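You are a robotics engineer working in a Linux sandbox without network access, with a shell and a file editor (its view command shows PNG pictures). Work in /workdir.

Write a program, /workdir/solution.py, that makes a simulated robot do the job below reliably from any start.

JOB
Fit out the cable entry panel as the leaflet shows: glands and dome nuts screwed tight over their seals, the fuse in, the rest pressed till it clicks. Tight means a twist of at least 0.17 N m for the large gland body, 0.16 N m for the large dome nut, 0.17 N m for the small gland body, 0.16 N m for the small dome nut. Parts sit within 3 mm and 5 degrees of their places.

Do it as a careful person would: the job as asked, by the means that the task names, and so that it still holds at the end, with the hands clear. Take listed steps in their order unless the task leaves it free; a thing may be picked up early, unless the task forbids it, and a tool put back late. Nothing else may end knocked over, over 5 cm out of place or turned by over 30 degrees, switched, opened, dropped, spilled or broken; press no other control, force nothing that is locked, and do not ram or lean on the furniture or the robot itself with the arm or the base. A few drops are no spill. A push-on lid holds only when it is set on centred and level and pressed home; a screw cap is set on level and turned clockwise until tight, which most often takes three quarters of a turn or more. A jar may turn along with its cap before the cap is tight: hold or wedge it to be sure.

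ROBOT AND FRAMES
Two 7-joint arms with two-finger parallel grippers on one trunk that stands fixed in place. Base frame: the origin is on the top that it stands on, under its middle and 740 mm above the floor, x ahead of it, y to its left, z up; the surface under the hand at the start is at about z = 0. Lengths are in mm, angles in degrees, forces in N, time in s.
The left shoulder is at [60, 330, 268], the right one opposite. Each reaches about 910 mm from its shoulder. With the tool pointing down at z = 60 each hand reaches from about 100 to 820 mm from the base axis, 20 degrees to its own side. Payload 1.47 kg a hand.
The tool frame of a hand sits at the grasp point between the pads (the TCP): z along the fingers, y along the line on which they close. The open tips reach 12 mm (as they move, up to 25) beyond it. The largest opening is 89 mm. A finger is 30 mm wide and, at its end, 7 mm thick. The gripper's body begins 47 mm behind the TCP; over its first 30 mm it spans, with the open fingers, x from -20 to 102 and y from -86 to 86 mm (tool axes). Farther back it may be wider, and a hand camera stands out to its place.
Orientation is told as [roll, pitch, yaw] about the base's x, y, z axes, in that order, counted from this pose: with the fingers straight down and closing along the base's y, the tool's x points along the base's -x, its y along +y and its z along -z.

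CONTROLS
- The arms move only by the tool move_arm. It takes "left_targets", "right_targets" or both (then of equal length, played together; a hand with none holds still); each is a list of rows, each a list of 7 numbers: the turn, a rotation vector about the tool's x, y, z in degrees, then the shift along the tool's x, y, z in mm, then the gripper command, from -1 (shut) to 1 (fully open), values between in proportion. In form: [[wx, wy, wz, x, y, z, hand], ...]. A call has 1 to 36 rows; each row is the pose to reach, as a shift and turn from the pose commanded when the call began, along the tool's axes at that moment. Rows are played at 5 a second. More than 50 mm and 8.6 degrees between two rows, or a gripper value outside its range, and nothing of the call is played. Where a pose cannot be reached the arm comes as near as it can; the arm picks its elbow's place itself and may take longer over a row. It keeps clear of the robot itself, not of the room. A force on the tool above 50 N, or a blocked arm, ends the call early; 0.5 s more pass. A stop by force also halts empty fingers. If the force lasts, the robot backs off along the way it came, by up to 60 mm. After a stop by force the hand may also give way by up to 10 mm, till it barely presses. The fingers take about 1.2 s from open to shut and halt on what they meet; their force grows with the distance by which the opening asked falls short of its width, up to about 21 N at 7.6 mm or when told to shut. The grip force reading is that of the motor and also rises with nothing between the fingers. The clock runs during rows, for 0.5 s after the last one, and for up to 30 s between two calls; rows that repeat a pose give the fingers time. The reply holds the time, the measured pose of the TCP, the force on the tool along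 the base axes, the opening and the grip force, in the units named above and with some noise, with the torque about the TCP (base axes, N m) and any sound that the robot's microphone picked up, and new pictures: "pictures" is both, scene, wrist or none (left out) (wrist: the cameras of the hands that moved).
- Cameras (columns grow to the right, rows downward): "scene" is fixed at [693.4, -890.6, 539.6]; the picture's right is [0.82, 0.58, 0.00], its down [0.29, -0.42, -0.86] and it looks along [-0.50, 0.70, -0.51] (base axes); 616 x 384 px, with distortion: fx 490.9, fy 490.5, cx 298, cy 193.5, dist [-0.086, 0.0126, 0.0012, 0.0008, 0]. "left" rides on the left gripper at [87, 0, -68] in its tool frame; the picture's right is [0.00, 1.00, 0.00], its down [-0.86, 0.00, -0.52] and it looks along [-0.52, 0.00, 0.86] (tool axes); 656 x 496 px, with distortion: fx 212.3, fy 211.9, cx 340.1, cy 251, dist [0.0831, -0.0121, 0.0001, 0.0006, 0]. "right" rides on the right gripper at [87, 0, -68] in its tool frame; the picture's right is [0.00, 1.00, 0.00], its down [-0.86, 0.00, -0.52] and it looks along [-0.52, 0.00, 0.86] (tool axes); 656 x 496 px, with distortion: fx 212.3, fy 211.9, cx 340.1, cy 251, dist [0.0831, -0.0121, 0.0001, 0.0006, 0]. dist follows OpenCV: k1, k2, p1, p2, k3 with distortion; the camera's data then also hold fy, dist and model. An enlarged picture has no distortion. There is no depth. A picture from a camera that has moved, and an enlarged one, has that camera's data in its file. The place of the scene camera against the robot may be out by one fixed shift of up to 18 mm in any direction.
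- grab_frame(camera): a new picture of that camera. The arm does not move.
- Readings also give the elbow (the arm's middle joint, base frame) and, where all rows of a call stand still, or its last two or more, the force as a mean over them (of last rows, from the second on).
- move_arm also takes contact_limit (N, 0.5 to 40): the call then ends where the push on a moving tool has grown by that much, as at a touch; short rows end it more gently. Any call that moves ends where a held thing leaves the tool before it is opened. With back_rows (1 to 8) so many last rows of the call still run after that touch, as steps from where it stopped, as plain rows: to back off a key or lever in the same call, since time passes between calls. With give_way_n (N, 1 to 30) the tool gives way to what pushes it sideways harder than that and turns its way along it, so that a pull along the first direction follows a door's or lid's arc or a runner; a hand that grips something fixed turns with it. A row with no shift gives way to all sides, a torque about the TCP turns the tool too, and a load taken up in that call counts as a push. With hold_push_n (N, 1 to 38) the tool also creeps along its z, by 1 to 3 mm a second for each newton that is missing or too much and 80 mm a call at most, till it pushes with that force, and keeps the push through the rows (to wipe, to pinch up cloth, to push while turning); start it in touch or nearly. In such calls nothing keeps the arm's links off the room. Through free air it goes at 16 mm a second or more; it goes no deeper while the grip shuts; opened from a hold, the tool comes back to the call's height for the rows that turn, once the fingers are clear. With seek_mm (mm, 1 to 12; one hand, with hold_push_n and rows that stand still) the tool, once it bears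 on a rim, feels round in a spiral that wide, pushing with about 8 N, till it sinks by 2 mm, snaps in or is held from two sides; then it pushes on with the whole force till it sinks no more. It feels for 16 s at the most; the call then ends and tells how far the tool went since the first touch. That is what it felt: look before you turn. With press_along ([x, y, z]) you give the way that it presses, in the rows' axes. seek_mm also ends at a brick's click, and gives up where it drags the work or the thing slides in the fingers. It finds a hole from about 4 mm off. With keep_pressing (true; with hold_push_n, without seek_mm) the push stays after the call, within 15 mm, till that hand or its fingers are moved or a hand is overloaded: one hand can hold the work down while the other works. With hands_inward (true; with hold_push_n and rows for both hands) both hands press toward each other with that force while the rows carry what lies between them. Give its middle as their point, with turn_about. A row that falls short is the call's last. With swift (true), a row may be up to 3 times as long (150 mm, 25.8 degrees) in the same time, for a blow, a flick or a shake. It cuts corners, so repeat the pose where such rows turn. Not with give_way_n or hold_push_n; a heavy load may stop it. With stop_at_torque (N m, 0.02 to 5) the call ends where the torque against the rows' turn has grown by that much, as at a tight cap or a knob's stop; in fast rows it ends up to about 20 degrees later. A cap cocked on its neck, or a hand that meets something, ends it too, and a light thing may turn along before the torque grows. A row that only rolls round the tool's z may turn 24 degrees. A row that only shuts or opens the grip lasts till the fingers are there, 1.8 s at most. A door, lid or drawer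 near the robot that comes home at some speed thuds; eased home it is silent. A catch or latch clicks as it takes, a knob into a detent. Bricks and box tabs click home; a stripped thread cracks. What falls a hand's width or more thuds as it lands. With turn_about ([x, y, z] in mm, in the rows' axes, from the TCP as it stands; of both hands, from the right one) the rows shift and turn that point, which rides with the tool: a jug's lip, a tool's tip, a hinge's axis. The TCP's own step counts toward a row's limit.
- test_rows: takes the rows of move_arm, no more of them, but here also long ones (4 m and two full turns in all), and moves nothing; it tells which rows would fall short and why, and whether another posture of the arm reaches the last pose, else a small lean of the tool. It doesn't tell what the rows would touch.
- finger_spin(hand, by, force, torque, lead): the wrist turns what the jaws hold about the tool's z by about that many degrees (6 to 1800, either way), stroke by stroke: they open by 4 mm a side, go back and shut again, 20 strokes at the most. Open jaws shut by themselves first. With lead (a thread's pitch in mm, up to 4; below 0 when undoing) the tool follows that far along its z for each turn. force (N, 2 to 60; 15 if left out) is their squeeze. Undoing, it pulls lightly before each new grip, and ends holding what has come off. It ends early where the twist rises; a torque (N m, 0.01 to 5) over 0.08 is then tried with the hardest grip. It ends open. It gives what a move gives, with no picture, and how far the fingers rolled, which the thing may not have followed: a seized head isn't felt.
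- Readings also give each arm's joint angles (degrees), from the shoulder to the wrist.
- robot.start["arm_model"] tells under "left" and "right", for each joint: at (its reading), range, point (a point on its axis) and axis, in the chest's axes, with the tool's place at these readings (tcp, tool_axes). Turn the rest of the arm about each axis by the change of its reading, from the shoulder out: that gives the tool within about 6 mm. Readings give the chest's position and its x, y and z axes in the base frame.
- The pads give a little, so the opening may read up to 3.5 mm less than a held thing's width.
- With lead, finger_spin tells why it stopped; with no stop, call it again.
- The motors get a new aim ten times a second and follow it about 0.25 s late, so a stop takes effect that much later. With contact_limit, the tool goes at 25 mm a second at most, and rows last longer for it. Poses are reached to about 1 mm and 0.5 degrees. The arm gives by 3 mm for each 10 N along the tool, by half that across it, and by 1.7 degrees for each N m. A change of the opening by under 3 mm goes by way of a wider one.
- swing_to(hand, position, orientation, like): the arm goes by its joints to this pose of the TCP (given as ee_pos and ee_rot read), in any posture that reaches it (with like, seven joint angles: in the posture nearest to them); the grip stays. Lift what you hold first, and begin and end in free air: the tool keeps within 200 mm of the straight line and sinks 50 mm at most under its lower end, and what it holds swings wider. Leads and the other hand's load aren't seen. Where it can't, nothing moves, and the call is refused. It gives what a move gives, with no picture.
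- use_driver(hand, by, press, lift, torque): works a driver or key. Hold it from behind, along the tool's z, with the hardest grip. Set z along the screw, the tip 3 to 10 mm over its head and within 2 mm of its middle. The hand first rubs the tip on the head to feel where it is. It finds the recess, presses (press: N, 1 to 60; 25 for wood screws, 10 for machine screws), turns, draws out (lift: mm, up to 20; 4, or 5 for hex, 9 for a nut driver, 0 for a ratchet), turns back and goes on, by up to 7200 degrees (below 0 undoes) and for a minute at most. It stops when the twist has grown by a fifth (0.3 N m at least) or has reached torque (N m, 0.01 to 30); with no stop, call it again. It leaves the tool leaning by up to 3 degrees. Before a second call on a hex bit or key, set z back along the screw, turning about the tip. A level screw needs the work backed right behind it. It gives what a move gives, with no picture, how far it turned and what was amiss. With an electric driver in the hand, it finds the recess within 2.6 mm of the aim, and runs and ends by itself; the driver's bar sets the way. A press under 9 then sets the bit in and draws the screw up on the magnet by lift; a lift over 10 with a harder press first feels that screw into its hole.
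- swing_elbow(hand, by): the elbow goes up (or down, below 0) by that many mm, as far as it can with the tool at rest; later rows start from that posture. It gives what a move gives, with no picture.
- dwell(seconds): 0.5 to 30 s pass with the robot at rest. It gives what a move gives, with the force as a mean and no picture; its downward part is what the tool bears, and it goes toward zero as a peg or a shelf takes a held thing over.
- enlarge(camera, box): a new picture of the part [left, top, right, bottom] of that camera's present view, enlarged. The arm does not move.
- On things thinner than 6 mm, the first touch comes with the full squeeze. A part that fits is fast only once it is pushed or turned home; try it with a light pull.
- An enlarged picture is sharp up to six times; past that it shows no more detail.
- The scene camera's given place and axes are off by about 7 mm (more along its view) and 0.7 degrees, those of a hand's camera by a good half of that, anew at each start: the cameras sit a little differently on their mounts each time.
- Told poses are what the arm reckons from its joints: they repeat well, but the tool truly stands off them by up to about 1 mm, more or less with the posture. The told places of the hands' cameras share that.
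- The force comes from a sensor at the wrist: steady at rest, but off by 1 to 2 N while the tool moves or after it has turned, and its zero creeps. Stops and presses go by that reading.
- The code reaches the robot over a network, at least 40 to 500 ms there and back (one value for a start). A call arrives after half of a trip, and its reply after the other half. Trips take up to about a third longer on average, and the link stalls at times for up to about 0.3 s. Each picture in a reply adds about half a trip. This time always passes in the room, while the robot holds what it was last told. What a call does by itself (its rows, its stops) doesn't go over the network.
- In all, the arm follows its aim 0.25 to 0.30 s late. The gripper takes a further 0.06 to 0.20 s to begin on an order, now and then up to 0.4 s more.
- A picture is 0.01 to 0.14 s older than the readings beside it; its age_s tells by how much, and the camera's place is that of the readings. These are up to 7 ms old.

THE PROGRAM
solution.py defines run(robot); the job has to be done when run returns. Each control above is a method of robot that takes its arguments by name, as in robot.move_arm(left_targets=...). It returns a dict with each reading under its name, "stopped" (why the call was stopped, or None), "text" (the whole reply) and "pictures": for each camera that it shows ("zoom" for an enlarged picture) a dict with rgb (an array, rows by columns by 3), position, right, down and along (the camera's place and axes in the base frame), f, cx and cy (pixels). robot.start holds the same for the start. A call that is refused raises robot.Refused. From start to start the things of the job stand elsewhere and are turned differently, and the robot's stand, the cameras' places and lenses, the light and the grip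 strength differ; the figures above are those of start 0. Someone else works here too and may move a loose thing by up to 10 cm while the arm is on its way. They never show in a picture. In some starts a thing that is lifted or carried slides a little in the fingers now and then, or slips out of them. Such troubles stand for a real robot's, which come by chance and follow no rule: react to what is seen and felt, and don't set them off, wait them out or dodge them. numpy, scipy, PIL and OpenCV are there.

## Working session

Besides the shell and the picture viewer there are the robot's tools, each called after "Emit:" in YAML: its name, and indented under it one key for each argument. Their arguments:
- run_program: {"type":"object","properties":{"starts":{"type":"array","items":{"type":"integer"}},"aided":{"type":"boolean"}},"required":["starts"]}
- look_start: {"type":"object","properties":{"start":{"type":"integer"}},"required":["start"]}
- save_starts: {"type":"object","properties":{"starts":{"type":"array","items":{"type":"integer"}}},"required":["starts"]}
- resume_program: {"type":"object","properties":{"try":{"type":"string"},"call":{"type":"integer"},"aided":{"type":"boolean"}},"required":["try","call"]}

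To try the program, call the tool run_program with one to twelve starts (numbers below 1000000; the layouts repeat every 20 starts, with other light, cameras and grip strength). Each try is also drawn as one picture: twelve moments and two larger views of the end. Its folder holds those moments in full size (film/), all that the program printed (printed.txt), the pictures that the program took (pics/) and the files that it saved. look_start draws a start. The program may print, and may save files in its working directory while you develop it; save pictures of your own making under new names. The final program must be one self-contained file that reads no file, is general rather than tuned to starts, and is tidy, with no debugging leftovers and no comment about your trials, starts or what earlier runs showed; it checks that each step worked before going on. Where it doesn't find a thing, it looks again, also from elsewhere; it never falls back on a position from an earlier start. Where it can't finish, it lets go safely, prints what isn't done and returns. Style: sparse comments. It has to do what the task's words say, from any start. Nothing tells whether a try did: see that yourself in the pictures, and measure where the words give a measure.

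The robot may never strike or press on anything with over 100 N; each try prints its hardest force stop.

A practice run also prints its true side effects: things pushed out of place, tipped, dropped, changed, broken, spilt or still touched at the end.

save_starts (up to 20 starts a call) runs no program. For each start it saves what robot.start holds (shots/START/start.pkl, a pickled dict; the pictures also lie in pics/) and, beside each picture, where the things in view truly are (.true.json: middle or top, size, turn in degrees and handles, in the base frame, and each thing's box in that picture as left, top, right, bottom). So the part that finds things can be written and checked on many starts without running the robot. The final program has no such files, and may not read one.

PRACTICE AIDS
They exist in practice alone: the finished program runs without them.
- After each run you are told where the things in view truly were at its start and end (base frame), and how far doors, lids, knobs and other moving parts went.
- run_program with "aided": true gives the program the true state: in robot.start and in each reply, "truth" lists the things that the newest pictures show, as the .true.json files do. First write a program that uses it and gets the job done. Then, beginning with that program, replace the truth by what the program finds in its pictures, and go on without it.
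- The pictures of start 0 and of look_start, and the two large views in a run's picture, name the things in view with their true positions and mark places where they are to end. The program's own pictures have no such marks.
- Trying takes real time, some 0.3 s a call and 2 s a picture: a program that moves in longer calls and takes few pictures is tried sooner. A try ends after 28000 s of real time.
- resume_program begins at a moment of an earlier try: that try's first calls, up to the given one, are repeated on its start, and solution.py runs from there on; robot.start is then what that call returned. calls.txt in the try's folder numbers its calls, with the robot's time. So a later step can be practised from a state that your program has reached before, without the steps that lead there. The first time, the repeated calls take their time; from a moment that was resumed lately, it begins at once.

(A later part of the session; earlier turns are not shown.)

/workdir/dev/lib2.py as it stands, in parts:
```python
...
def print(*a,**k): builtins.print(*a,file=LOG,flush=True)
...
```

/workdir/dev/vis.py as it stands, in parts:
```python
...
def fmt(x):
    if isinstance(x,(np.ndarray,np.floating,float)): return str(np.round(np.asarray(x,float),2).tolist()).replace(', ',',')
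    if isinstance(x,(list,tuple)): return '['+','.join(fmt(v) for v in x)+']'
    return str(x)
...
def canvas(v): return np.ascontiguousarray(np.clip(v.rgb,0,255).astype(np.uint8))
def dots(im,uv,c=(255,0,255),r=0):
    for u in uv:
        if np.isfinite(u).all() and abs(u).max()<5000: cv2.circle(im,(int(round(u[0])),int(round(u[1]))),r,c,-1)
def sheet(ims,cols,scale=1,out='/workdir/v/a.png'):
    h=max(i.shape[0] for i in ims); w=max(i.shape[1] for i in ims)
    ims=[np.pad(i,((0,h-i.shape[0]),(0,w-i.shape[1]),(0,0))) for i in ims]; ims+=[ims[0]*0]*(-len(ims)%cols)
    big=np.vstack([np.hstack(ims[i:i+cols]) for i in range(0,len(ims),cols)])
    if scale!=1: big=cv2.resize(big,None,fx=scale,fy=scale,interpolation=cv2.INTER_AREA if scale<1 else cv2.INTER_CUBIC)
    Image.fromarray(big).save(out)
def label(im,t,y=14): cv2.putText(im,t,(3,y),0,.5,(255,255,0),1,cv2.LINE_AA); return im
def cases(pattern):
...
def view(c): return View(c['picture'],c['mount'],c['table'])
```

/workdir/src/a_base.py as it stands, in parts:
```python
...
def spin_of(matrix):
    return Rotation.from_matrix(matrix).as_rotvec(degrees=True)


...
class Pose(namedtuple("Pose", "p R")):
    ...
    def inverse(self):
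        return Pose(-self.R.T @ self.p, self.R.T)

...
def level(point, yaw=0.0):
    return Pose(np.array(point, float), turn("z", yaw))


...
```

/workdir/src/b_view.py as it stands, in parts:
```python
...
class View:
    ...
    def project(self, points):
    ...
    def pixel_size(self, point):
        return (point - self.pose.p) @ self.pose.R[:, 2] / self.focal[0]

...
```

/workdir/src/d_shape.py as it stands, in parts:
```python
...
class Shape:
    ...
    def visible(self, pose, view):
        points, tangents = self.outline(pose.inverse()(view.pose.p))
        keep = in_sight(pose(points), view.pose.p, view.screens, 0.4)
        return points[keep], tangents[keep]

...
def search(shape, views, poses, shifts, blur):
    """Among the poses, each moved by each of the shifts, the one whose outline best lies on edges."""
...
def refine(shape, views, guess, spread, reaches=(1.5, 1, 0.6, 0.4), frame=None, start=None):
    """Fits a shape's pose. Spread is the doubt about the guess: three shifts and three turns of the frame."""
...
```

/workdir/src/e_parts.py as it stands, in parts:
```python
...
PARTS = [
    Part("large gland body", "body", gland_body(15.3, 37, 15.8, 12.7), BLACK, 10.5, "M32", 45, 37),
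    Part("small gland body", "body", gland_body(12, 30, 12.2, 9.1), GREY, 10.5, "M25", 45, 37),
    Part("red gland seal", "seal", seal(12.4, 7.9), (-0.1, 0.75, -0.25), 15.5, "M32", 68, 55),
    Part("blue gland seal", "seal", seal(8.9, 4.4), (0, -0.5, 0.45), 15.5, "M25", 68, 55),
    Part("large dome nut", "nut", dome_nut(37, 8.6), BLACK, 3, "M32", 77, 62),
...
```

Emit:
run_program:
  starts: [10,2,3]
  aided: true

```text
start 10: the program ran to its end; ended at 784 s after 566 calls; force stops 0; side effects: none; picture: runs/018_start10/film.png
truly, at the start (base frame, mm): red gland seal middle [442.0, 122.0, 11.0], turned -152.0 degrees; blue gland seal middle [474.0, 359.0, 11.0], turned -150.0 degrees; fuse middle [268.0, -44.0, 20.0], turned -156.0 degrees; large gland body middle [293.0, 322.0, 16.0], turned -117.0 degrees; large dome nut middle [473.0, 199.0, 11.0], turned -79.0 degrees; small gland body middle [461.0, 302.0, 16.0], turned -128.0 degrees; small dome nut middle [575.0, 349.0, 11.0], turned -87.0 degrees; mains inlet middle [141.0, 28.0, 14.0], turned -74.0 degrees; green indicator middle [231.0, -60.0, 22.0], turned -156.0 degrees; white grommet middle [182.0, -159.0, 9.0], turned -104.0 degrees; fuse holder middle [304.0, -28.0, 20.0], turned -156.0 degrees; fuse cap middle [170.0, -80.0, 7.0], turned -158.0 degrees; leaflet middle [561.0, -20.0, 133.0], turned -126.0 degrees; parts block middle [268.0, -44.0, 8.0], turned -156.0 degrees
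truly, at the end (base frame, mm): red gland seal middle [440.0, 132.0, 11.0], turned -100.0 degrees; blue gland seal middle [474.0, 359.0, 11.0], turned -150.0 degrees; fuse middle [268.0, -44.0, 20.0], turned -156.0 degrees; large gland body middle [354.0, 190.0, 53.0], turned -39.0 degrees; large dome nut middle [473.0, 199.0, 11.0], turned -79.0 degrees; small gland body middle [307.0, 143.0, 53.0], turned 53.0 degrees; small dome nut middle [575.0, 349.0, 11.0], turned -87.0 degrees; mains inlet middle [141.0, 28.0, 14.0], turned -74.0 degrees; green indicator middle [231.0, -60.0, 22.0], turned -156.0 degrees; white grommet middle [182.0, -159.0, 9.0], turned -104.0 degrees; fuse holder middle [304.0, -28.0, 20.0], turned -156.0 degrees; fuse cap middle [170.0, -80.0, 7.0], turned -158.0 degrees
large gland body: it does not go into its place; trying again
red gland seal: it does not go into its place; trying again
red gland seal: it does not go into its place; trying again
red gland seal: it does not go into its place; trying again
red gland seal: it does not go into its place; trying again
red gland seal: it does not go into its place; trying again
Stopped: the red gland seal could not be fitted
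Not done: red gland seal, blue gland seal, large dome nut, small dome nut, green indicator, mains inlet, fuse holder, white grommet, fuse, fuse cap

start 2: the program ran to its end; ended at 783 s after 552 calls; force stops 0; side effects: none; picture: runs/018_start2/film.png
truly, at the start (base frame, mm): red gland seal middle [156.0, 31.0, 11.0], turned -75.0 degrees; blue gland seal middle [112.0, 103.0, 11.0], turned -58.0 degrees; fuse middle [507.0, -163.0, 20.0], turned -62.0 degrees; large gland body middle [140.0, -93.0, 16.0], turned -73.0 degrees; large dome nut middle [320.0, 87.0, 11.0], turned 7.0 degrees; small gland body middle [79.0, -54.0, 16.0], turned -43.0 degrees; small dome nut middle [84.0, 47.0, 11.0], turned -1.0 degrees; mains inlet middle [477.0, -320.0, 14.0], turned -10.0 degrees; green indicator middle [526.0, -198.0, 22.0], turned -62.0 degrees; white grommet middle [404.0, -364.0, 9.0], turned -63.0 degrees; fuse holder middle [488.0, -127.0, 20.0], turned -62.0 degrees; fuse cap middle [468.0, -402.0, 7.0], turned -80.0 degrees; leaflet middle [521.0, 99.0, 133.0], turned -47.0 degrees; parts block middle [507.0, -163.0, 8.0], turned -62.0 degrees
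truly, at the end (base frame, mm): red gland seal middle [237.0, 12.0, 11.0], turned -13.0 degrees; blue gland seal middle [112.0, 103.0, 11.0], turned -58.0 degrees; fuse middle [507.0, -163.0, 20.0], turned -62.0 degrees; large gland body middle [269.0, -105.0, 53.0], turned 121.0 degrees; large dome nut middle [320.0, 87.0, 11.0], turned 7.0 degrees; small gland body middle [317.0, -153.0, 53.0], turned -116.0 degrees; small dome nut middle [84.0, 47.0, 11.0], turned -1.0 degrees; mains inlet middle [477.0, -320.0, 14.0], turned -10.0 degrees; green indicator middle [526.0, -198.0, 22.0], turned -62.0 degrees; white grommet middle [404.0, -364.0, 9.0], turned -63.0 degrees; fuse holder middle [488.0, -127.0, 20.0], turned -62.0 degrees; fuse cap middle [468.0, -402.0, 7.0], turned -80.0 degrees
small gland body: it does not go into its place; trying again
red gland seal: it does not go into its place; trying again
red gland seal: it does not go into its place; trying again
red gland seal: it does not go into its place; trying again
red gland seal: it does not go into its place; trying again
red gland seal: it does not go into its place; trying again
Stopped: the red gland seal could not be fitted
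Not done: red gland seal, blue gland seal, large dome nut, small dome nut, green indicator, mains inlet, fuse holder, white grommet, fuse, fuse cap

start 3: the program ran to its end; ended at 947 s after 620 calls; force stops 0; side effects: none; picture: runs/018_start3/film.png
truly, at the start (base frame, mm): red gland seal middle [159.0, 1.0, 11.0], turned -26.0 degrees; blue gland seal middle [184.0, 57.0, 11.0], turned -58.0 degrees; fuse middle [579.0, -336.0, 20.0], turned -33.0 degrees; large gland body middle [95.0, -70.0, 16.0], turned -24.0 degrees; large dome nut middle [231.0, -9.0, 11.0], turned -48.0 degrees; small gland body middle [30.0, -124.0, 16.0], turned -14.0 degrees; small dome nut middle [274.0, 93.0, 11.0], turned 12.0 degrees; mains inlet middle [340.0, -431.0, 14.0], turned -44.0 degrees; green indicator middle [613.0, -358.0, 22.0], turned -33.0 degrees; white grommet middle [530.0, -380.0, 9.0], turned -60.0 degrees; fuse holder middle [546.0, -314.0, 20.0], turned -33.0 degrees; fuse cap middle [435.0, -356.0, 7.0], turned -23.0 degrees; leaflet middle [505.0, -44.0, 133.0], turned -42.0 degrees; parts block middle [579.0, -336.0, 8.0], turned -33.0 degrees
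truly, at the end (base frame, mm): blue gland seal middle [282.0, -188.0, 66.0], turned -99.0 degrees; fuse middle [579.0, -336.0, 20.0], turned -33.0 degrees; large gland body middle [234.0, -141.0, 53.0], turned -14.0 degrees; large dome nut middle [234.0, -141.0, 72.0], turned 173.0 degrees; small gland body middle [281.0, -188.0, 53.0], turned 124.0 degrees; small dome nut middle [181.0, 90.0, 11.0], turned -106.0 degrees; mains inlet middle [340.0, -431.0, 14.0], turned -44.0 degrees; green indicator middle [613.0, -358.0, 22.0], turned -33.0 degrees; white grommet middle [530.0, -380.0, 9.0], turned -60.0 degrees; fuse holder middle [546.0, -314.0, 20.0], turned -33.0 degrees; fuse cap middle [435.0, -356.0, 7.0], turned -23.0 degrees; parts block middle [579.0, -336.0, 8.0], turned -33.0 degrees
small dome nut: it is no longer where it was seen; trying again
small dome nut: it does not go into its place; trying again
small dome nut: it does not go into its place; trying again
small dome nut: it does not go into its place; trying again
small dome nut: it does not go into its place; trying again
Stopped: the small dome nut could not be fitted
Not done: small dome nut, green indicator, mains inlet, fuse holder, white grommet, fuse, fuse cap
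```

```bash
cd /workdir; grep -n "=====" runs/018_start10/log.txt | head -4; awk '/===== large gland body/{c++} c==1' runs/018_start10/log.txt | head -42 | cut -c1-200
```

```text
28:48 ===== large gland body
87:122 ===== large gland body
196:276 ===== small gland body
316:432 ===== red gland seal
48 ===== large gland body
48   way to [395.95,160.06,125.0] 54.4 at 134.95
52    move 10  p[396.0,159.8,125.2] e[0.05,-0.26,0.2] yaw207.7 F[-0.2,-0.1,0.5] M0.03 o0.0 q7 34.2  
52  examine [473.06,200.33,0.0] [[large gland body,0.15],[large dome nut,0.7],[mains inlet,0.16]] TRUTH e[0.11,1.64,-0.34] foot0.0 yaw-79.0 eyaw0.3 tilt0
52   way to [248.05,250.19,125.0] 81.64 at 125.03
55    move 6  p[248.6,249.9,124.9] e[0.55,-0.29,-0.1] yaw238.7 F[-0.2,0.0,0.4] M0.02 o0.0 q7 49.1  
55  examine [293.32,324.49,0.0] [[large gland body,0.79],[large dome nut,0.35],[mains inlet,0.27]] TRUTH e[0.59,0.27,-0.42] foot0.0 yaw-117.0 eyaw0.2 tilt0
58    move 1  p[248.7,249.8,124.8] e[0.56,-0.34,-0.18] yaw238.6 F[-0.2,0.1,0.4] M0.03 o48.0 q7 49.1  
58   way to [293.59,322.27,66.12] 65.13 at 124.98
60    move 5  p[293.9,322.3,66.3] e[0.31,0.03,0.18] yaw243.1 F[-0.3,-0.1,0.6] M0.03 o48.0 q7 41.3  
60  low 0.8 [-0.04,0.09,0.07] TRUTH e[0.45,0.39,-0.8] foot0.0 yaw-117.0 eyaw-0.2 tilt0
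61    move 2  p[293.4,322.2,58.0] e[-0.05,-0.19,-0.12] yaw243.1 F[-0.5,-0.4,0.7] M0.03 o48.0 q7 41.2  
63    move 9 {contact_limit:6} p[293.4,322.6,34.7] e[-0.04,0.24,0.08] yaw243.1 F[0.2,0.3,0.0] M0.00 o48.0 q7 42.8  
65    move 1  p[293.4,322.7,34.7] e[-0.04,0.34,0.08] yaw243.1 F[0.2,0.2,0.0] M0.00 o37.2 q7 42.8  
66    move 1  p[293.4,322.7,34.7] e[-0.04,0.34,0.08] yaw243.1 F[0.2,-0.1,0.2] M0.00 o37.2 q7 42.8  
66   way to [354.76,192.04,90.0] 104.95 at 90.0
69    move 7  p[355.2,191.7,90.2] e[0.44,-0.34,0.2] yaw259.9 F[0.1,0.2,-0.3] M0.00 o37.2 q7 81.3  
69  in hand 0.43 [-0.58,0.35,-0.3] [1.5,-0.44,0.4] TRUTH e[0.43,1.94,-0.06] foot55.0 yaw-100.0 eyaw0.3 tilt0
69  socket 0.74 [0.2,0.2,0.0] [0.2,0.2,0.0]
70    move 2  p[354.6,194.2,82.6] e[-0.06,0.37,-0.05] yaw259.3 F[0.2,0.1,-0.3] M0.00 o37.2 q7 79.3  
72    move 9 {contact_limit:4.5} p[354.6,193.4,79.3] e[-0.05,-0.49,4.15] yaw259.3 F[-0.3,-1.7,-0.9] M-0.01 o37.2 q7 79.6 stopped in row 7 (left hand): the force on the tool changed by as much as w 
72  inserted 2.63 []
73    move 3  p[354.9,194.0,89.7] e[0.24,0.17,0.05] yaw259.4 F[0.1,-0.1,-0.8] M0.00 o37.2 q7 78.5  
73  in hand 0.78 [-1.79,0.3,-0.06] [-0.48,0.17,-0.62] TRUTH e[0.31,1.17,0.45] foot54.0 yaw-101.0 eyaw0.2 tilt1
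73  socket 0.7 [0.18,0.27,0.0] [0.18,0.27,0.0]
74    move 2  p[354.1,195.4,82.8] e[-0.52,-0.01,0.22] yaw260.4 F[0.0,0.2,-0.6] M0.01 o37.2 q7 80.7  
76    move 9 {contact_limit:4.5} p[354.5,195.4,79.9] e[0.14,-0.0,4.82] yaw260.4 F[0.4,0.3,0.5] M0.00 o37.2 q7 80.9 stopped in row 5 (left hand): the force on the tool changed by as much as w 
76  inserted 3.3 []
77    move 2  p[355.2,195.5,89.4] e[0.58,0.09,-0.18] yaw259.9 F[0.3,-0.1,0.0] M-0.01 o37.2 q7 80.1  
77  in hand 0.78 [-0.19,0.02,0.09] [-0.27,0.09,0.06] TRUTH e[0.46,0.79,0.18] foot54.0 yaw-100.0 eyaw-0.2 tilt0
77  socket 0.73 [0.22,0.2,0.0] [0.22,0.2,0.0]
78    move 2  p[353.8,194.9,83.1] e[-0.89,-0.47,0.4] yaw260.4 F[0.0,-0.3,-0.2] M-0.02 o37.2 q7 80.8  
80    move 9 {contact_limit:4.5} p[354.5,194.9,79.4] e[0.26,-0.23,4.2] yaw260.4 F[0.5,-0.4,0.6] M0.00 o37.2 q7 81.1 stopped in row 7 (left hand): the force on the tool changed by as much as w 
80  inserted 2.71 []
82    move 3  p[354.0,196.2,89.6] e[-0.69,0.83,-0.1] yaw259.9 F[0.1,-0.1,0.0] M0.01 o37.2 q7 79.9  
82  in hand 0.77 [-0.07,0.02,0.06] [-0.07,0.06,-0.05] TRUTH e[0.23,0.67,0.29] foot55.0 yaw-100.0 eyaw-0.3 tilt0
82  socket 0.76 [0.05,0.21,0.0] [0.05,0.21,0.0]
83    move 2  p[354.6,195.0,83.7] e[0.12,-0.39,0.93] yaw259.9 F[0.3,-0.1,-0.1] M0.01 o37.2 q7 80.5  
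85    move 9 {contact_limit:4.5} p[354.4,193.5,79.4] e[-0.14,-1.7,4.13] yaw259.8 F[0.0,-2.6,-0.2] M0.01 o37.2 q7 80.7 stopped in row 6 (left hand): the force on the tool changed by as much as w 
85  inserted 2.66 []
86    move 3  p[354.5,197.4,89.5] e[0.02,2.01,-0.27] yaw260.2 F[-0.2,-0.5,-0.4] M-0.01 o37.2 q7 80.5  
86 SETBACK large gland body it does not go into its place
```

```bash
cd /workdir && awk '/===== red gland seal/{c++} c==1' runs/018_start10/log.txt | head -30 | cut -c1-200; grep -h "inserted\|in hand\|socket\|=====" runs/018_start3/log.txt | cut -c1-170 | head -60
```

```text
432 ===== red gland seal
432   way to [401.4,46.99,125.0] 101.31 at 125.0
434    move 6  p[401.5,46.4,124.9] e[0.1,-0.59,-0.1] yaw241.6 F[0.1,0.2,-0.2] M0.01 o40.7 q7 101.1  
434  examine [442.7,123.56,0.0] [[red gland seal,0.57]] TRUTH e[0.75,1.76,0.1] foot0.0 yaw-152.0 eyaw-0.0 tilt0
436    move 1  p[401.5,46.7,125.1] e[0.07,-0.09,0.13] yaw241.6 F[-0.1,0.2,0.1] M0.01 o35.6 q7 101.0  
436   way to [442.75,123.76,58.85] 103.32 at 124.97
437    move 5  p[442.4,124.5,59.3] e[-0.35,0.74,0.45] yaw254.9 F[-0.2,0.3,0.1] M0.00 o35.6 q7 100.7  
437  low 0.8 [-0.05,-0.18,-0.19] TRUTH e[0.77,1.34,0.17] foot0.0 yaw-152.0 eyaw-0.0 tilt0
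439    move 2  p[442.7,123.4,51.4] e[-0.07,0.06,0.55] yaw254.8 F[0.0,0.1,0.2] M0.01 o35.6 q7 100.3  
440    move 5 {contact_limit:6} p[442.9,123.4,40.7] e[0.15,0.05,0.35] yaw254.8 F[-0.3,-0.3,-0.1] M0.00 o35.6 q7 99.8  
442    move 1  p[442.9,123.6,40.6] e[0.15,0.25,0.25] yaw254.8 F[0.1,-0.4,-0.3] M0.01 o23.9 q7 99.1  
442    move 1  p[442.9,123.6,40.6] e[0.15,0.25,0.25] yaw254.8 F[0.1,-0.3,-0.5] M0.00 o23.9 q7 99.1  
442   way to [354.56,192.11,118.43] 104.96 at 118.43
445    move 6  p[354.0,191.7,118.2] e[-0.56,-0.41,-0.23] yaw260.0 F[0.0,0.2,0.1] M-0.01 o23.9 q7 110.9  
445  in hand 0.28 [0.47,-0.16,0.07] [-0.64,0.16,-0.0] TRUTH e[0.23,2.93,-0.44] foot78.0 yaw-146.0 eyaw-0.0 tilt1
445  socket 0.71 [0.0,-0.75,0.0] [0.02,-0.1,-8.0]
446    move 2  p[354.5,191.3,111.1] e[-0.07,0.23,-0.41] yaw259.9 F[0.1,-0.1,0.2] M-0.01 o23.9 q7 110.7  
448    move 17 {contact_limit:8} p[354.5,191.3,106.9] e[-0.06,0.19,11.09] yaw259.9 F[-0.6,0.0,0.3] M0.00 o23.9 q7 110.5 stopped in row 9 (left hand): the force on the tool changed by as much as w 
448  inserted 11.39 []
450    move 3  p[354.4,190.7,118.7] e[-0.17,-0.37,0.19] yaw259.9 F[0.0,-0.3,0.1] M0.00 o23.9 q7 111.7  
450  in hand 0.28 [0.08,0.06,0.02] [0.19,-0.07,0.0] TRUTH e[-0.25,3.1,-1.03] foot78.0 yaw-146.0 eyaw0.0 tilt2
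450  socket 0.7 [-0.15,-0.74,0.0] [-0.13,-0.08,-8.0]
451    move 2  p[354.5,191.7,111.2] e[0.11,0.55,-0.33] yaw260.0 F[-0.6,0.0,-0.2] M0.00 o23.9 q7 110.5  
453    move 17 {contact_limit:8} p[355.0,191.0,107.5] e[0.56,-0.43,11.67] yaw259.9 F[0.2,0.1,0.7] M0.00 o23.9 q7 110.4 stopped in row 9 (left hand): the force on the tool changed by as much as w 
453  inserted 11.97 []
454    move 3  p[353.8,190.9,118.4] e[-0.59,-0.25,-0.13] yaw259.9 F[0.5,-0.5,-0.1] M-0.01 o23.9 q7 110.7  
454  in hand 0.28 [0.06,-0.03,-0.03] [0.15,0.02,0.0] TRUTH e[-0.07,3.38,-0.19] foot78.0 yaw-146.0 eyaw0.0 tilt1
454  socket 0.71 [-0.21,-0.84,0.0] [-0.2,-0.18,-8.0]
456    move 2  p[354.1,191.2,111.5] e[-0.21,0.11,0.01] yaw259.9 F[0.1,-0.2,-0.1] M0.00 o23.9 q7 111.0  
458    move 17 {contact_limit:8} p[354.6,191.7,107.0] e[0.4,0.56,11.21] yaw260.0 F[0.0,0.1,0.3] M0.00 o23.9 q7 110.2 stopped in row 9 (left hand): the force on the tool changed by as much as w 
48 ===== large gland body
79  in hand 0.32 [0.22,0.1,0.13] [-0.05,-0.15,0.45] TRUTH e[0.53,-0.48,0.41] foot54.0 yaw168.0 eyaw0.0 tilt0
79  socket 0.77 [-0.72,-0.42,0.0] [-0.72,-0.42,0.0]
82  inserted 3.6 []
84  in hand 0.31 [-0.04,0.06,0.03] [0.02,-0.06,0.2] TRUTH e[1.06,-0.56,0.38] foot54.0 yaw167.0 eyaw0.7 tilt0
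84  socket 0.8 [-0.58,-0.41,0.0] [-0.58,-0.41,0.0]
87  inserted 3.27 []
88  in hand 0.29 [0.14,0.17,-0.05] [0.16,-0.15,0.34] TRUTH e[0.6,0.01,0.5] foot54.0 yaw167.0 eyaw1.1 tilt0
88  socket 0.77 [-0.65,-0.39,0.0] [-0.65,-0.39,0.0]
91  inserted 3.32 []
92  in hand 0.3 [0.0,0.16,0.05] [-0.02,0.03,0.03] TRUTH e[0.56,-0.4,0.21] foot55.0 yaw167.0 eyaw1.1 tilt0
92  socket 0.75 [-0.37,-0.49,0.0] [-0.37,-0.49,0.0]
96  inserted 0.67 []
229 ===== small gland body
257  in hand 0.78 [0.97,0.45,0.29] [-0.02,-0.52,-1.12] TRUTH e[-1.4,0.74,0.65] foot54.0 yaw-57.0 eyaw-1.3 tilt0
257  socket 0.85 [-0.03,-0.23,0.0] [-0.03,-0.23,0.0]
260  inserted 1.2 []
381 ===== red gland seal
394  in hand 0.75 [-0.7,0.6,0.07] [0.24,-0.45,0.0] TRUTH e[-1.97,-0.03,0.52] foot77.0 yaw-54.0 eyaw0.0 tilt1
394  socket 0.71 [0.0,-0.24,0.0] [-0.37,-0.73,-8.0]
400  inserted 0.9 []
404 ===== blue gland seal
419  in hand 0.75 [-0.51,0.27,0.13] [-0.58,-0.05,0.0] TRUTH e[-0.79,0.37,1.19] foot77.0 yaw-99.0 eyaw-0.0 tilt1
419  socket 0.66 [0.14,-0.2,0.0] [0.11,-0.43,-8.0]
424  inserted 1.17 []
428 ===== large dome nut
444  in hand 0.73 [-0.27,0.44,0.12] [0.44,-0.03,-0.13] TRUTH e[-1.3,0.22,1.77] foot86.0 yaw18.0 eyaw-0.6 tilt0
444  socket 0.67 [1.05,-0.01,0.0] [0.68,-0.51,-8.0]
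448  inserted 1.0 []
450  in hand 0.77 [1.18,0.08,0.36] [0.55,-0.11,0.17] TRUTH e[-1.29,-0.23,0.76] foot86.0 yaw18.0 eyaw0.1 tilt0
450  socket 0.67 [0.8,0.04,0.0] [0.43,-0.45,-8.0]
455  inserted 0.83 []
578 ===== small dome nut
609 ===== small dome nut
631  in hand 0.77 [1.0,0.5,0.22] [-0.03,-0.19,-0.66] TRUTH e[-1.62,0.1,1.37] foot85.0 yaw123.0 eyaw-0.7 tilt0
631  socket 0.71 [0.34,-0.34,0.0] [0.31,-0.57,-8.0]
636  inserted 1.4 []
637  in hand 0.79 [0.14,0.06,0.03] [0.02,-0.27,0.11] TRUTH e[-1.95,0.08,1.56] foot86.0 yaw123.0 eyaw-0.1 tilt0
637  socket 0.71 [0.31,-0.48,0.0] [0.28,-0.72,-8.0]
642  inserted 1.47 []
643  in hand 0.77 [0.02,0.04,0.09] [-0.06,-0.35,-0.06] TRUTH e[-2.15,0.59,1.05] foot86.0 yaw123.0 eyaw-0.1 tilt0
643  socket 0.68 [0.24,-0.27,0.0] [0.21,-0.51,-8.0]
648  inserted 1.48 []
649  in hand 0.79 [0.12,0.06,0.27] [-0.13,-0.39,0.07] TRUTH e[-2.19,0.59,1.15] foot85.0 yaw124.0 eyaw-1.1 tilt0
649  socket 0.71 [0.25,-0.34,0.0] [0.22,-0.57,-8.0]
654  inserted 1.5 []
694 ===== small dome nut
715  in hand 0.78 [1.13,0.54,0.19] [-0.08,-0.28,-0.69] TRUTH e[-2.12,0.58,1.58] foot86.0 yaw3.0 eyaw-0.8 tilt0
715  socket 0.68 [0.35,-0.26,0.0] [0.33,-0.5,-8.0]
720  inserted 1.4 []
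722  in hand 0.8 [0.37,0.09,0.34] [-0.16,-0.35,0.2] TRUTH e[-2.42,0.57,1.85] foot86.0 yaw4.0 eyaw-0.9 tilt0
722  socket 0.7 [0.24,-0.35,0.0] [0.22,-0.58,-8.0]
726  inserted 1.86 []
727  in hand 0.79 [0.16,0.08,0.43] [-0.04,-0.44,0.04] TRUTH e[-1.73,0.19,1.71] foot85.0 yaw4.0 eyaw-0.9 tilt0
727  socket 0.68 [0.39,-0.12,0.0] [0.36,-0.35,-8.0]
732  inserted 1.72 []
733  in hand 0.79 [0.71,0.05,0.47] [0.08,-0.45,0.15] TRUTH e[-2.14,0.59,1.38] foot85.0 yaw4.0 eyaw-0.7 tilt0
733  socket 0.66 [0.4,-0.33,0.0] [0.37,-0.56,-8.0]
738  inserted 1.54 []
778 ===== small dome nut
```

```bash
cd /workdir/dev && cat >> vis.py <<'E'
PART={p.name:p for p in PARTS}
SEAT=Pose(np.array([87,0,-68.]),np.array([[0,1,0],[-.857,0,-.515],[-.515,0,.857]]).T)
def tile(v,items,size=380,pad=1.5,mid=None,rad=None):
    sh,P=items[0]; im=canvas(v); mid=P([0,0,sh.height/2]) if mid is None else mid; c=v.project(mid); s=(rad or max(sh.radius,sh.height/2)*pad)/v.pixel_size(mid)
    A=np.array([[1,0,s-c[0]],[0,1,s-c[1]]])*size/2/s
    im=cv2.warpAffine(im,A,(size,size),flags=cv2.INTER_CUBIC); im=(255*(im/255.)**.7).astype(np.uint8)
    for (sh,P),col in zip(items,[(255,0,255),(255,255,0),(0,255,255)]): dots(im,v.project(P(sh.visible(P,v)[0]))@A[:,:2].T+A[:,2],col,1)
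    return im
E
cat > t11.py <<'E'
from vis import *
ims=[];last=None
for c in cases('018_*'):
    if c['tag']=='held' and last!='held':
        v=view(c); p=PART[c['name']]; held=Pose(*c['extra'][0]); hand=c['hand']; P=hand@held
        sh=np.array([hand.R@[x,0,z] for x in np.arange(-6,6.1,.4) for z in (0,)])
        g,sc=search(p.shape,[v],[P],sh,.5)
        Q,su=refine(p.shape,[v],g,[2,.6,2,1,3,3 if p.shape.period else 0],frame=hand@level(held.p))
        d=(hand.inverse()@Q).p-held.p; t=c['truth']
        print(c['run'],c['name'],'search',fmt(hand.R.T@(g.p-P.p)),'free',fmt(d),fmt(spin_of(hand.R.T@Q.R@P.R.T@hand.R)),fmt(su),'truth-pred in tool',fmt(hand.R.T@(t['centre']-P([0,0,t['size'][2]/2]))),t['tilt'],'o',c['opening'])
        ims.append(label(tile(v,[(p.shape,P)]),c['run'][4:]+c['name']))
    last=c['tag']
sheet(ims[:15],5)
E
python3 t11.py
```

```text
018_start10 large gland body search [-0.8,-0.0,-0.0] free [-0.26,0.39,-0.29] [0.12,-0.26,0.2] 0.77 truth-pred in tool [-1.42,0.09,-0.3] 0 o 37.2
018_start10 large gland body search [0.0,0.0,0.0] free [-0.1,0.41,0.03] [0.1,-0.17,0.38] 0.77 truth-pred in tool [-1.0,0.36,-0.45] 0 o 37.2
018_start10 small gland body search [0.4,-0.0,-0.0] free [0.21,0.76,-0.29] [0.66,-0.18,0.45] 0.71 truth-pred in tool [-0.23,0.17,0.15] 0 o 30.4
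018_start10 red gland seal search [0.0,0.0,0.0] free [-0.32,0.76,0.07] [-0.56,0.1,0.0] 0.72 truth-pred in tool [-0.55,0.03,-0.23] 1 o 23.9
018_start10 red gland seal search [0.4,-0.0,-0.0] free [-0.52,-1.0,0.91] [0.15,0.15,-0.0] 0.69 truth-pred in tool [0.27,0.99,0.76] 0 o 24.8
018_start10 red gland seal search [0.0,0.0,0.0] free [-0.3,-0.76,0.7] [-0.58,0.15,-0.0] 0.67 truth-pred in tool [0.15,0.53,0.5] 1 o 24.8
018_start10 red gland seal search [-0.8,0.0,-0.0] free [-0.44,-1.05,0.02] [-0.73,0.1,-0.0] 0.65 truth-pred in tool [0.5,0.72,-0.45] 1 o 24.8
018_start10 red gland seal search [-0.4,-0.0,-0.0] free [-0.38,-0.95,0.68] [-0.81,0.15,-0.0] 0.64 truth-pred in tool [0.06,0.36,0.67] 1 o 24.4
018_start2 large gland body search [-0.8,-0.0,0.0] free [-0.1,-0.71,-0.01] [-0.12,-0.01,-0.13] 0.81 truth-pred in tool [0.9,-0.06,0.22] 0 o 37.2
018_start2 small gland body search [-0.8,0.0,0.0] free [-1.17,-0.77,-0.04] [-0.33,-0.49,0.31] 0.83 truth-pred in tool [-0.48,0.25,0.47] 0 o 30.4
018_start2 small gland body search [-0.8,0.0,0.0] free [-1.64,-0.92,0.34] [-0.02,-0.43,0.14] 0.82 truth-pred in tool [-0.63,-0.39,1.05] 0 o 30.4
018_start2 red gland seal search [0.4,-0.0,-0.0] free [-0.06,-0.05,0.1] [0.1,-0.36,0.0] 0.77 truth-pred in tool [1.43,-0.3,1.03] 0 o 24.0
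018_start2 red gland seal search [0.0,0.0,0.0] free [-0.04,0.89,0.18] [-0.07,-0.25,0.0] 0.74 truth-pred in tool [0.93,-0.28,0.78] 1 o 24.0
018_start2 red gland seal search [-0.8,0.0,0.0] free [-0.36,0.7,0.27] [0.11,-0.09,-0.0] 0.74 truth-pred in tool [1.19,-0.06,1.02] 0 o 24.0
018_start2 red gland seal search [0.0,0.0,0.0] free [0.07,0.77,-0.37] [-0.57,-0.42,-0.0] 0.75 truth-pred in tool [1.35,0.13,0.27] 1 o 24.8
018_start2 red gland seal search [0.4,-0.0,0.0] free [0.15,0.53,-0.01] [-0.07,-0.12,-0.0] 0.78 truth-pred in tool [0.78,-0.04,1.28] 0 o 24.8
018_start3 large gland body search [2.4,-0.0,-0.0] free [2.71,0.03,0.02] [-0.01,0.11,0.04] 0.8 truth-pred in tool [1.21,0.07,0.43] 0 o 37.6
018_start3 small gland body search [1.2,0.0,-0.0] free [1.2,0.6,0.29] [0.01,-0.35,0.97] 0.78 truth-pred in tool [-0.05,-0.19,0.89] 0 o 30.4
018_start3 red gland seal search [-0.8,0.0,-0.0] free [-0.49,-0.65,-0.76] [-0.17,-0.55,0.0] 0.43 truth-pred in tool [-1.34,0.41,0.48] 1 o 24.4
018_start3 blue gland seal search [0.0,0.0,0.0] free [-0.55,-1.0,0.06] [-0.14,-0.09,-0.0] 0.64 truth-pred in tool [-1.29,-0.57,1.4] 1 o 17.6
018_start3 large dome nut search [-0.8,-0.0,-0.0] free [-0.83,0.18,-0.39] [-0.4,0.33,-0.11] 0.74 truth-pred in tool [-2.01,-0.51,1.32] 0 o 37.2
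018_start3 small dome nut search [0.8,0.0,-0.0] free [0.93,0.39,-0.07] [-0.25,0.07,0.61] 0.76 truth-pred in tool [-0.72,0.15,1.33] 0 o 30.4
018_start3 small dome nut search [0.8,-0.0,0.0] free [0.97,0.43,-0.11] [-0.38,0.19,0.68] 0.77 truth-pred in tool [-1.2,-0.32,1.49] 0 o 30.4
018_start3 small dome nut search [0.8,-0.0,0.0] free [1.01,0.29,-0.15] [-0.57,0.08,0.59] 0.78 truth-pred in tool [-0.83,0.16,1.55] 0 o 30.4
018_start3 small dome nut search [0.4,0.0,-0.0] free [1.03,0.38,-0.45] [-0.3,0.14,0.92] 0.77 truth-pred in tool [-0.83,-0.23,1.34] 0 o 30.4
```

View /workdir/v/a.png

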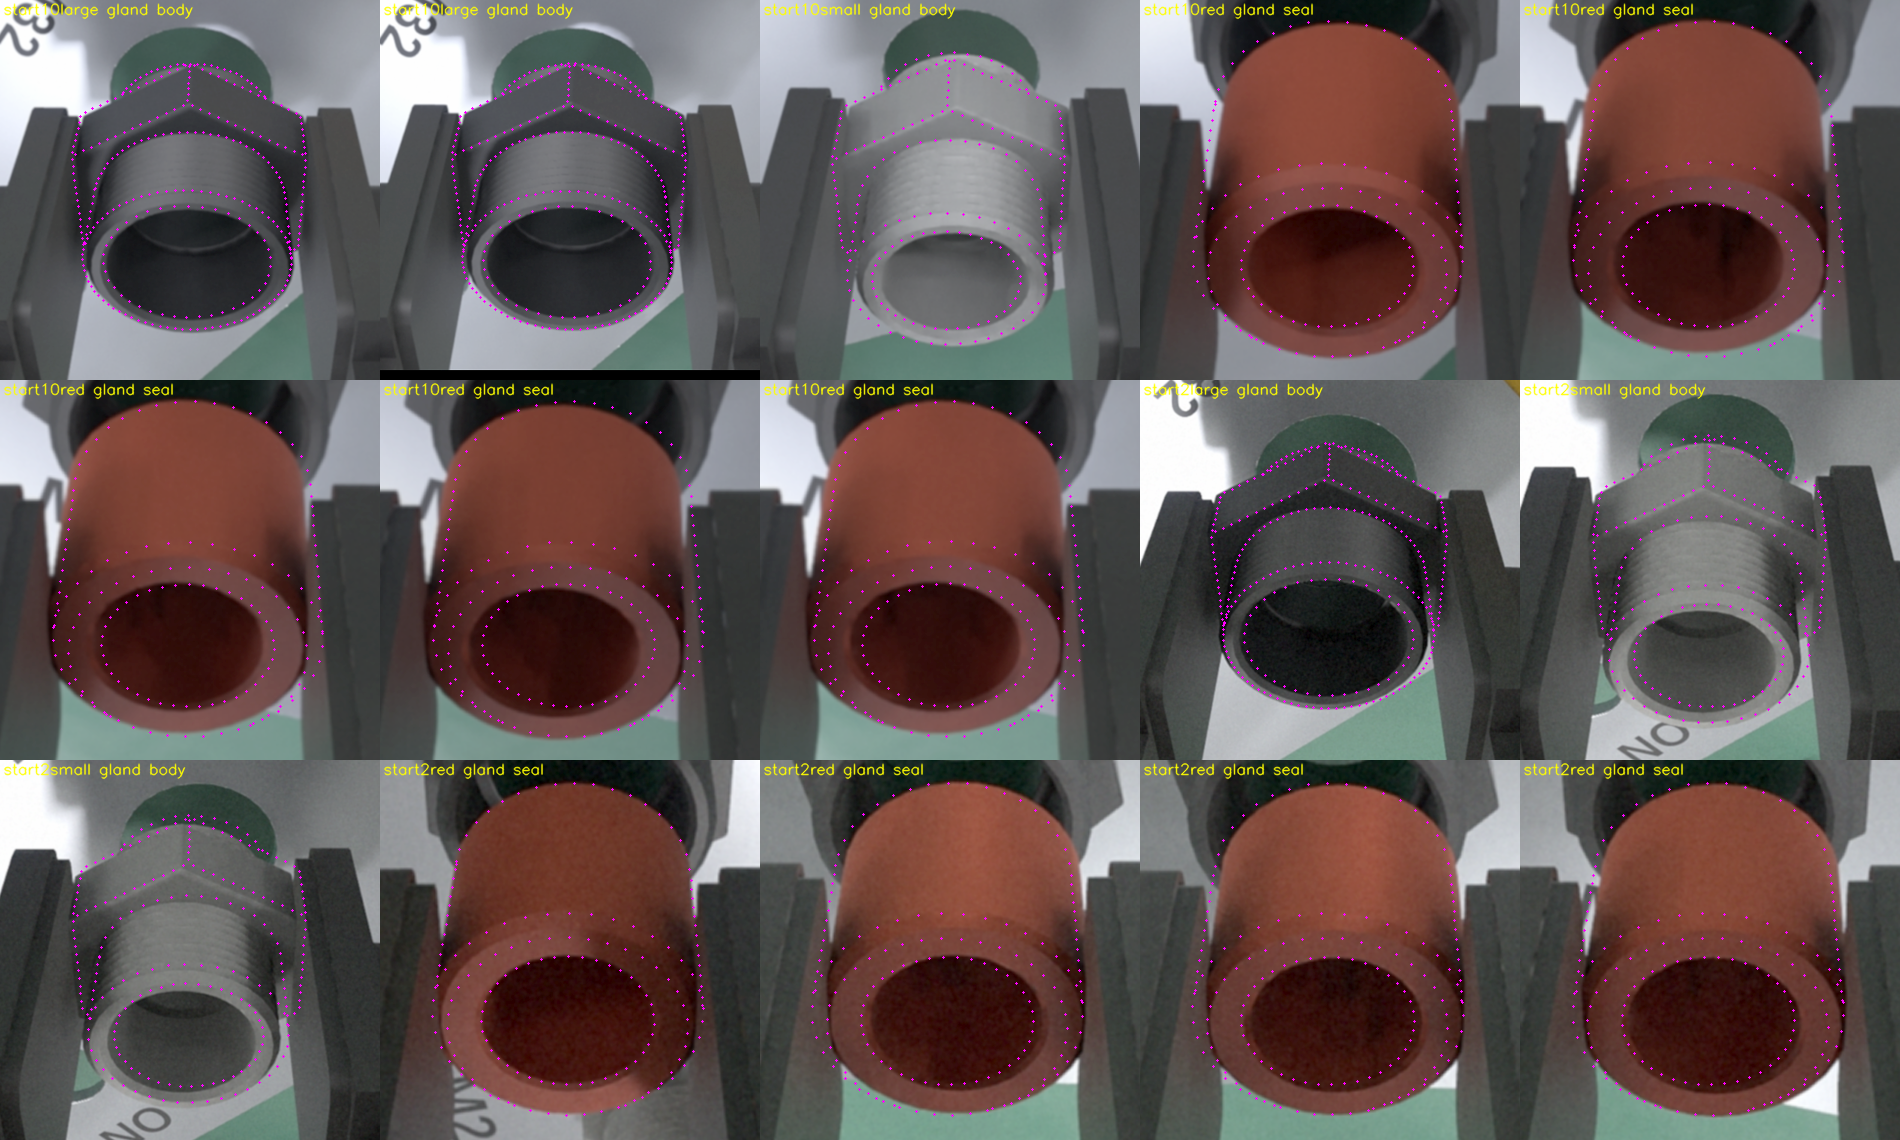

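```bash
cd /workdir/dev && cat > t12.py <<'E'
from vis import *
last=None
for c in cases('018_start10')[:26]:
    v=view(c); d=c['hand'].inverse()@v.told
    print(c['tag'],c['name'],c['t'],fmt(d.p),fmt(spin_of(d.R@SEAT.R.T)),c['picture'].get('age_s'))
print({k:v for k,v in c['picture'].items() if k!='rgb'})
E
python3 t12.py; cat ../runs/018_start10/pics/000_left.json
```

```text
high large gland body 52.2 [87.48,-0.14,-67.31] [0.03,-0.12,0.08] 0.072
high large gland body 55.1 [87.45,0.66,-67.3] [0.04,-0.11,0.13] 0.09
low large gland body 59.7 [87.4,0.18,-67.4] [-0.01,-0.14,0.06] 0.091
held large gland body 68.7 [87.26,0.64,-67.55] [0.02,-0.16,0.08] 0.069
held large gland body 73.2 [87.45,0.81,-67.52] [0.03,-0.11,0.04] 0.079
held large gland body 77.1 [87.4,0.73,-67.57] [-0.03,-0.17,0.07] 0.07
held large gland body 81.6 [87.5,0.59,-67.62] [-0.02,-0.12,0.12] 0.091
high large gland body 127.0 [86.91,-1.09,-67.44] [-0.01,-0.08,0.03] 0.083
high large gland body 131.0 [87.43,-0.82,-67.25] [0.1,-0.16,0.04] 0.084
low large gland body 135.3 [87.52,-0.43,-67.4] [-0.03,-0.12,0.04] 0.091
held large gland body 145.5 [87.31,0.71,-67.55] [0.04,-0.08,0.08] 0.082
held large gland body 149.8 [87.25,0.86,-67.39] [0.03,-0.15,0.1] 0.093
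placed large gland body 160.5 [87.46,0.74,-67.55] [0.05,-0.16,0.1] 0.083
placed large gland body 171.8 [86.84,1.0,-67.55] [0.07,-0.13,0.15] 0.073
placed large gland body 200.9 [86.83,1.19,-67.66] [-0.04,-0.08,0.09] 0.081
placed large gland body 230.4 [86.81,1.29,-67.55] [0.02,-0.1,0.07] 0.07
placed large gland body 262.0 [87.22,1.22,-67.15] [0.05,-0.19,0.18] 0.071
high small gland body 278.7 [86.88,1.1,-68.06] [-0.07,-0.15,0.05] 0.074
high small gland body 284.1 [87.72,-0.06,-67.45] [-0.01,-0.12,0.1] 0.064
high small gland body 288.5 [86.48,0.77,-67.7] [0.05,-0.13,0.1] 0.068
low small gland body 292.3 [86.61,0.99,-67.35] [0.01,-0.11,0.05] 0.069
held small gland body 300.8 [86.94,1.31,-67.5] [0.02,-0.15,0.11] 0.087
held small gland body 305.2 [86.97,0.97,-67.29] [0.05,-0.17,0.05] 0.078
placed small gland body 316.1 [86.99,1.35,-67.72] [0.05,-0.1,0.15] 0.071
placed small gland body 327.7 [86.92,1.18,-67.4] [0.02,-0.17,0.08] 0.084
placed small gland body 357.0 [86.7,0.73,-67.49] [0.06,-0.12,0.03] 0.066
{'position': array([273.6, 224.9, 142.5]), 'right': array([0.9214, 0.3887, 0.0043]), 'down': array([ 0.3314, -0.7913,  0.5139]), 'along': array([ 0.203 , -0.4721, -0.8578]), 'f': 851.3, 'cx': 357.6, 'cy': 14.7, 'age_s': 0.066}
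{"position": [263.5, 402.0, 418.3], "right": [-0.0001, 1.0, -0.0021], "down": [0.8557, 0.0011, 0.5174], "along": [0.5174, -0.0017, -0.8557], "f": 212.3, "cx": 340.1, "cy": 251.0, "fy": 211.9, "dist": [0.0831, -0.0121, 0.0001, 0.0006, 0], "model": "radial", "age_s": 0.074}
```

```bash
cd /workdir/dev && cat > t12.py <<'E'
from vis import *
R={}
for c in cases('01[678]_*'): R.setdefault(c['run'],[]).append(c)
for run,cs in R.items():
    A=[];b=[]
    for c in cs:
        A.append(np.c_[c['hand'].R,np.eye(3)][:2][:,[0,1,3,4]]); b.append((c['picture']['position']-c['hand'].p)[:2]+68*c['hand'].R[:2,2])
    A=np.vstack(A); b=np.concatenate(b); x=np.linalg.lstsq(A,b,rcond=None)[0]; res=(b-A@x).reshape(-1,2)
    dz=[(c['hand'].inverse()(c['picture']['position']))[2] for c in cs]
    # against truth
    print(run,len(cs),'tool',fmt(x[:2]),'base',fmt(x[2:]),'res',fmt(res.std(0)),'z',fmt(np.mean(dz)),fmt(np.std(dz)))
cs=R['018_start10']
for c in cs[:40:2]: print(c['tag'],fmt(c['hand'].p),fmt(c['hand'].yaw),fmt(c['picture']['position']-c['hand']([87,0,-68])))
E
python3 t12.py
```

```text
016_start15 24 tool [86.63,-0.02] base [0.48,0.75] res [0.16,0.17] z -67.57 0.14
016_start6 22 tool [86.47,-0.03] base [-0.48,0.82] res [0.16,0.17] z -67.82 0.17
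017_start0 22 tool [86.6,0.0] base [-0.06,1.2] res [0.23,0.24] z -67.81 0.18
017_start1 22 tool [86.49,-0.09] base [1.08,-0.68] res [0.23,0.16] z -67.56 0.14
017_start11 23 tool [86.56,0.13] base [-0.03,1.13] res [0.21,0.13] z -67.78 0.2
017_start14 24 tool [86.57,-0.05] base [0.71,-1.03] res [0.18,0.19] z -67.48 0.22
017_start17 24 tool [86.64,-0.04] base [0.09,-0.85] res [0.16,0.19] z -67.55 0.29
017_start4 24 tool [86.54,-0.03] base [-0.45,-1.18] res [0.14,0.2] z -67.77 0.23
017_start9 23 tool [86.59,0.04] base [-0.21,0.82] res [0.16,0.21] z -67.8 0.13
018_start10 58 tool [86.53,0.02] base [0.86,0.69] res [0.16,0.17] z -67.51 0.19
018_start2 56 tool [86.57,0.03] base [0.38,-0.88] res [0.16,0.18] z -67.83 0.17
018_start3 65 tool [86.5,0.06] base [-1.06,0.63] res [0.18,0.16] z -67.8 0.19
high [396.0,159.8,125.2] -152.3 [0.36,0.35,-0.7]
low [293.9,322.3,66.3] -116.9 [0.34,0.28,-0.6]
held [354.9,194.0,89.7] -100.59 [0.88,0.27,-0.49]
held [354.0,196.2,89.6] -100.1 [0.67,0.39,-0.38]
high [208.6,325.0,124.6] -181.6 [0.45,0.81,-0.75]
held [355.0,192.7,89.9] -100.2 [0.76,0.18,-0.45]
placed [356.8,190.5,76.8] -99.7 [0.81,0.33,-0.45]
placed [354.5,192.4,74.8] -54.9 [1.07,0.55,-0.35]
placed [353.5,191.7,72.2] -93.1 [1.23,0.15,-0.84]
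high [150.8,-188.8,135.2] -135.9 [0.47,0.54,-0.55]
low [461.2,303.4,66.6] -66.7 [1.07,0.03,-0.65]
held [305.8,146.7,89.1] -66.41 [0.9,0.37,-0.7]
placed [306.7,145.7,76.2] -66.7 [1.11,0.4,-0.6]
placed [306.6,145.3,73.1] -67.0 [1.11,0.01,-0.6]
high [401.5,46.4,124.9] -118.4 [0.73,0.24,-0.3]
held [354.0,191.7,118.2] -100.0 [0.93,0.22,-0.45]
held [353.8,190.9,118.4] -100.1 [0.68,0.48,-0.5]
high [366.8,165.0,125.2] -208.2 [0.54,0.8,-0.4]
held [354.0,192.1,117.6] -205.3 [0.16,0.68,-0.9]
held [355.8,192.5,118.2] -205.4 [0.44,0.8,-0.39]
```

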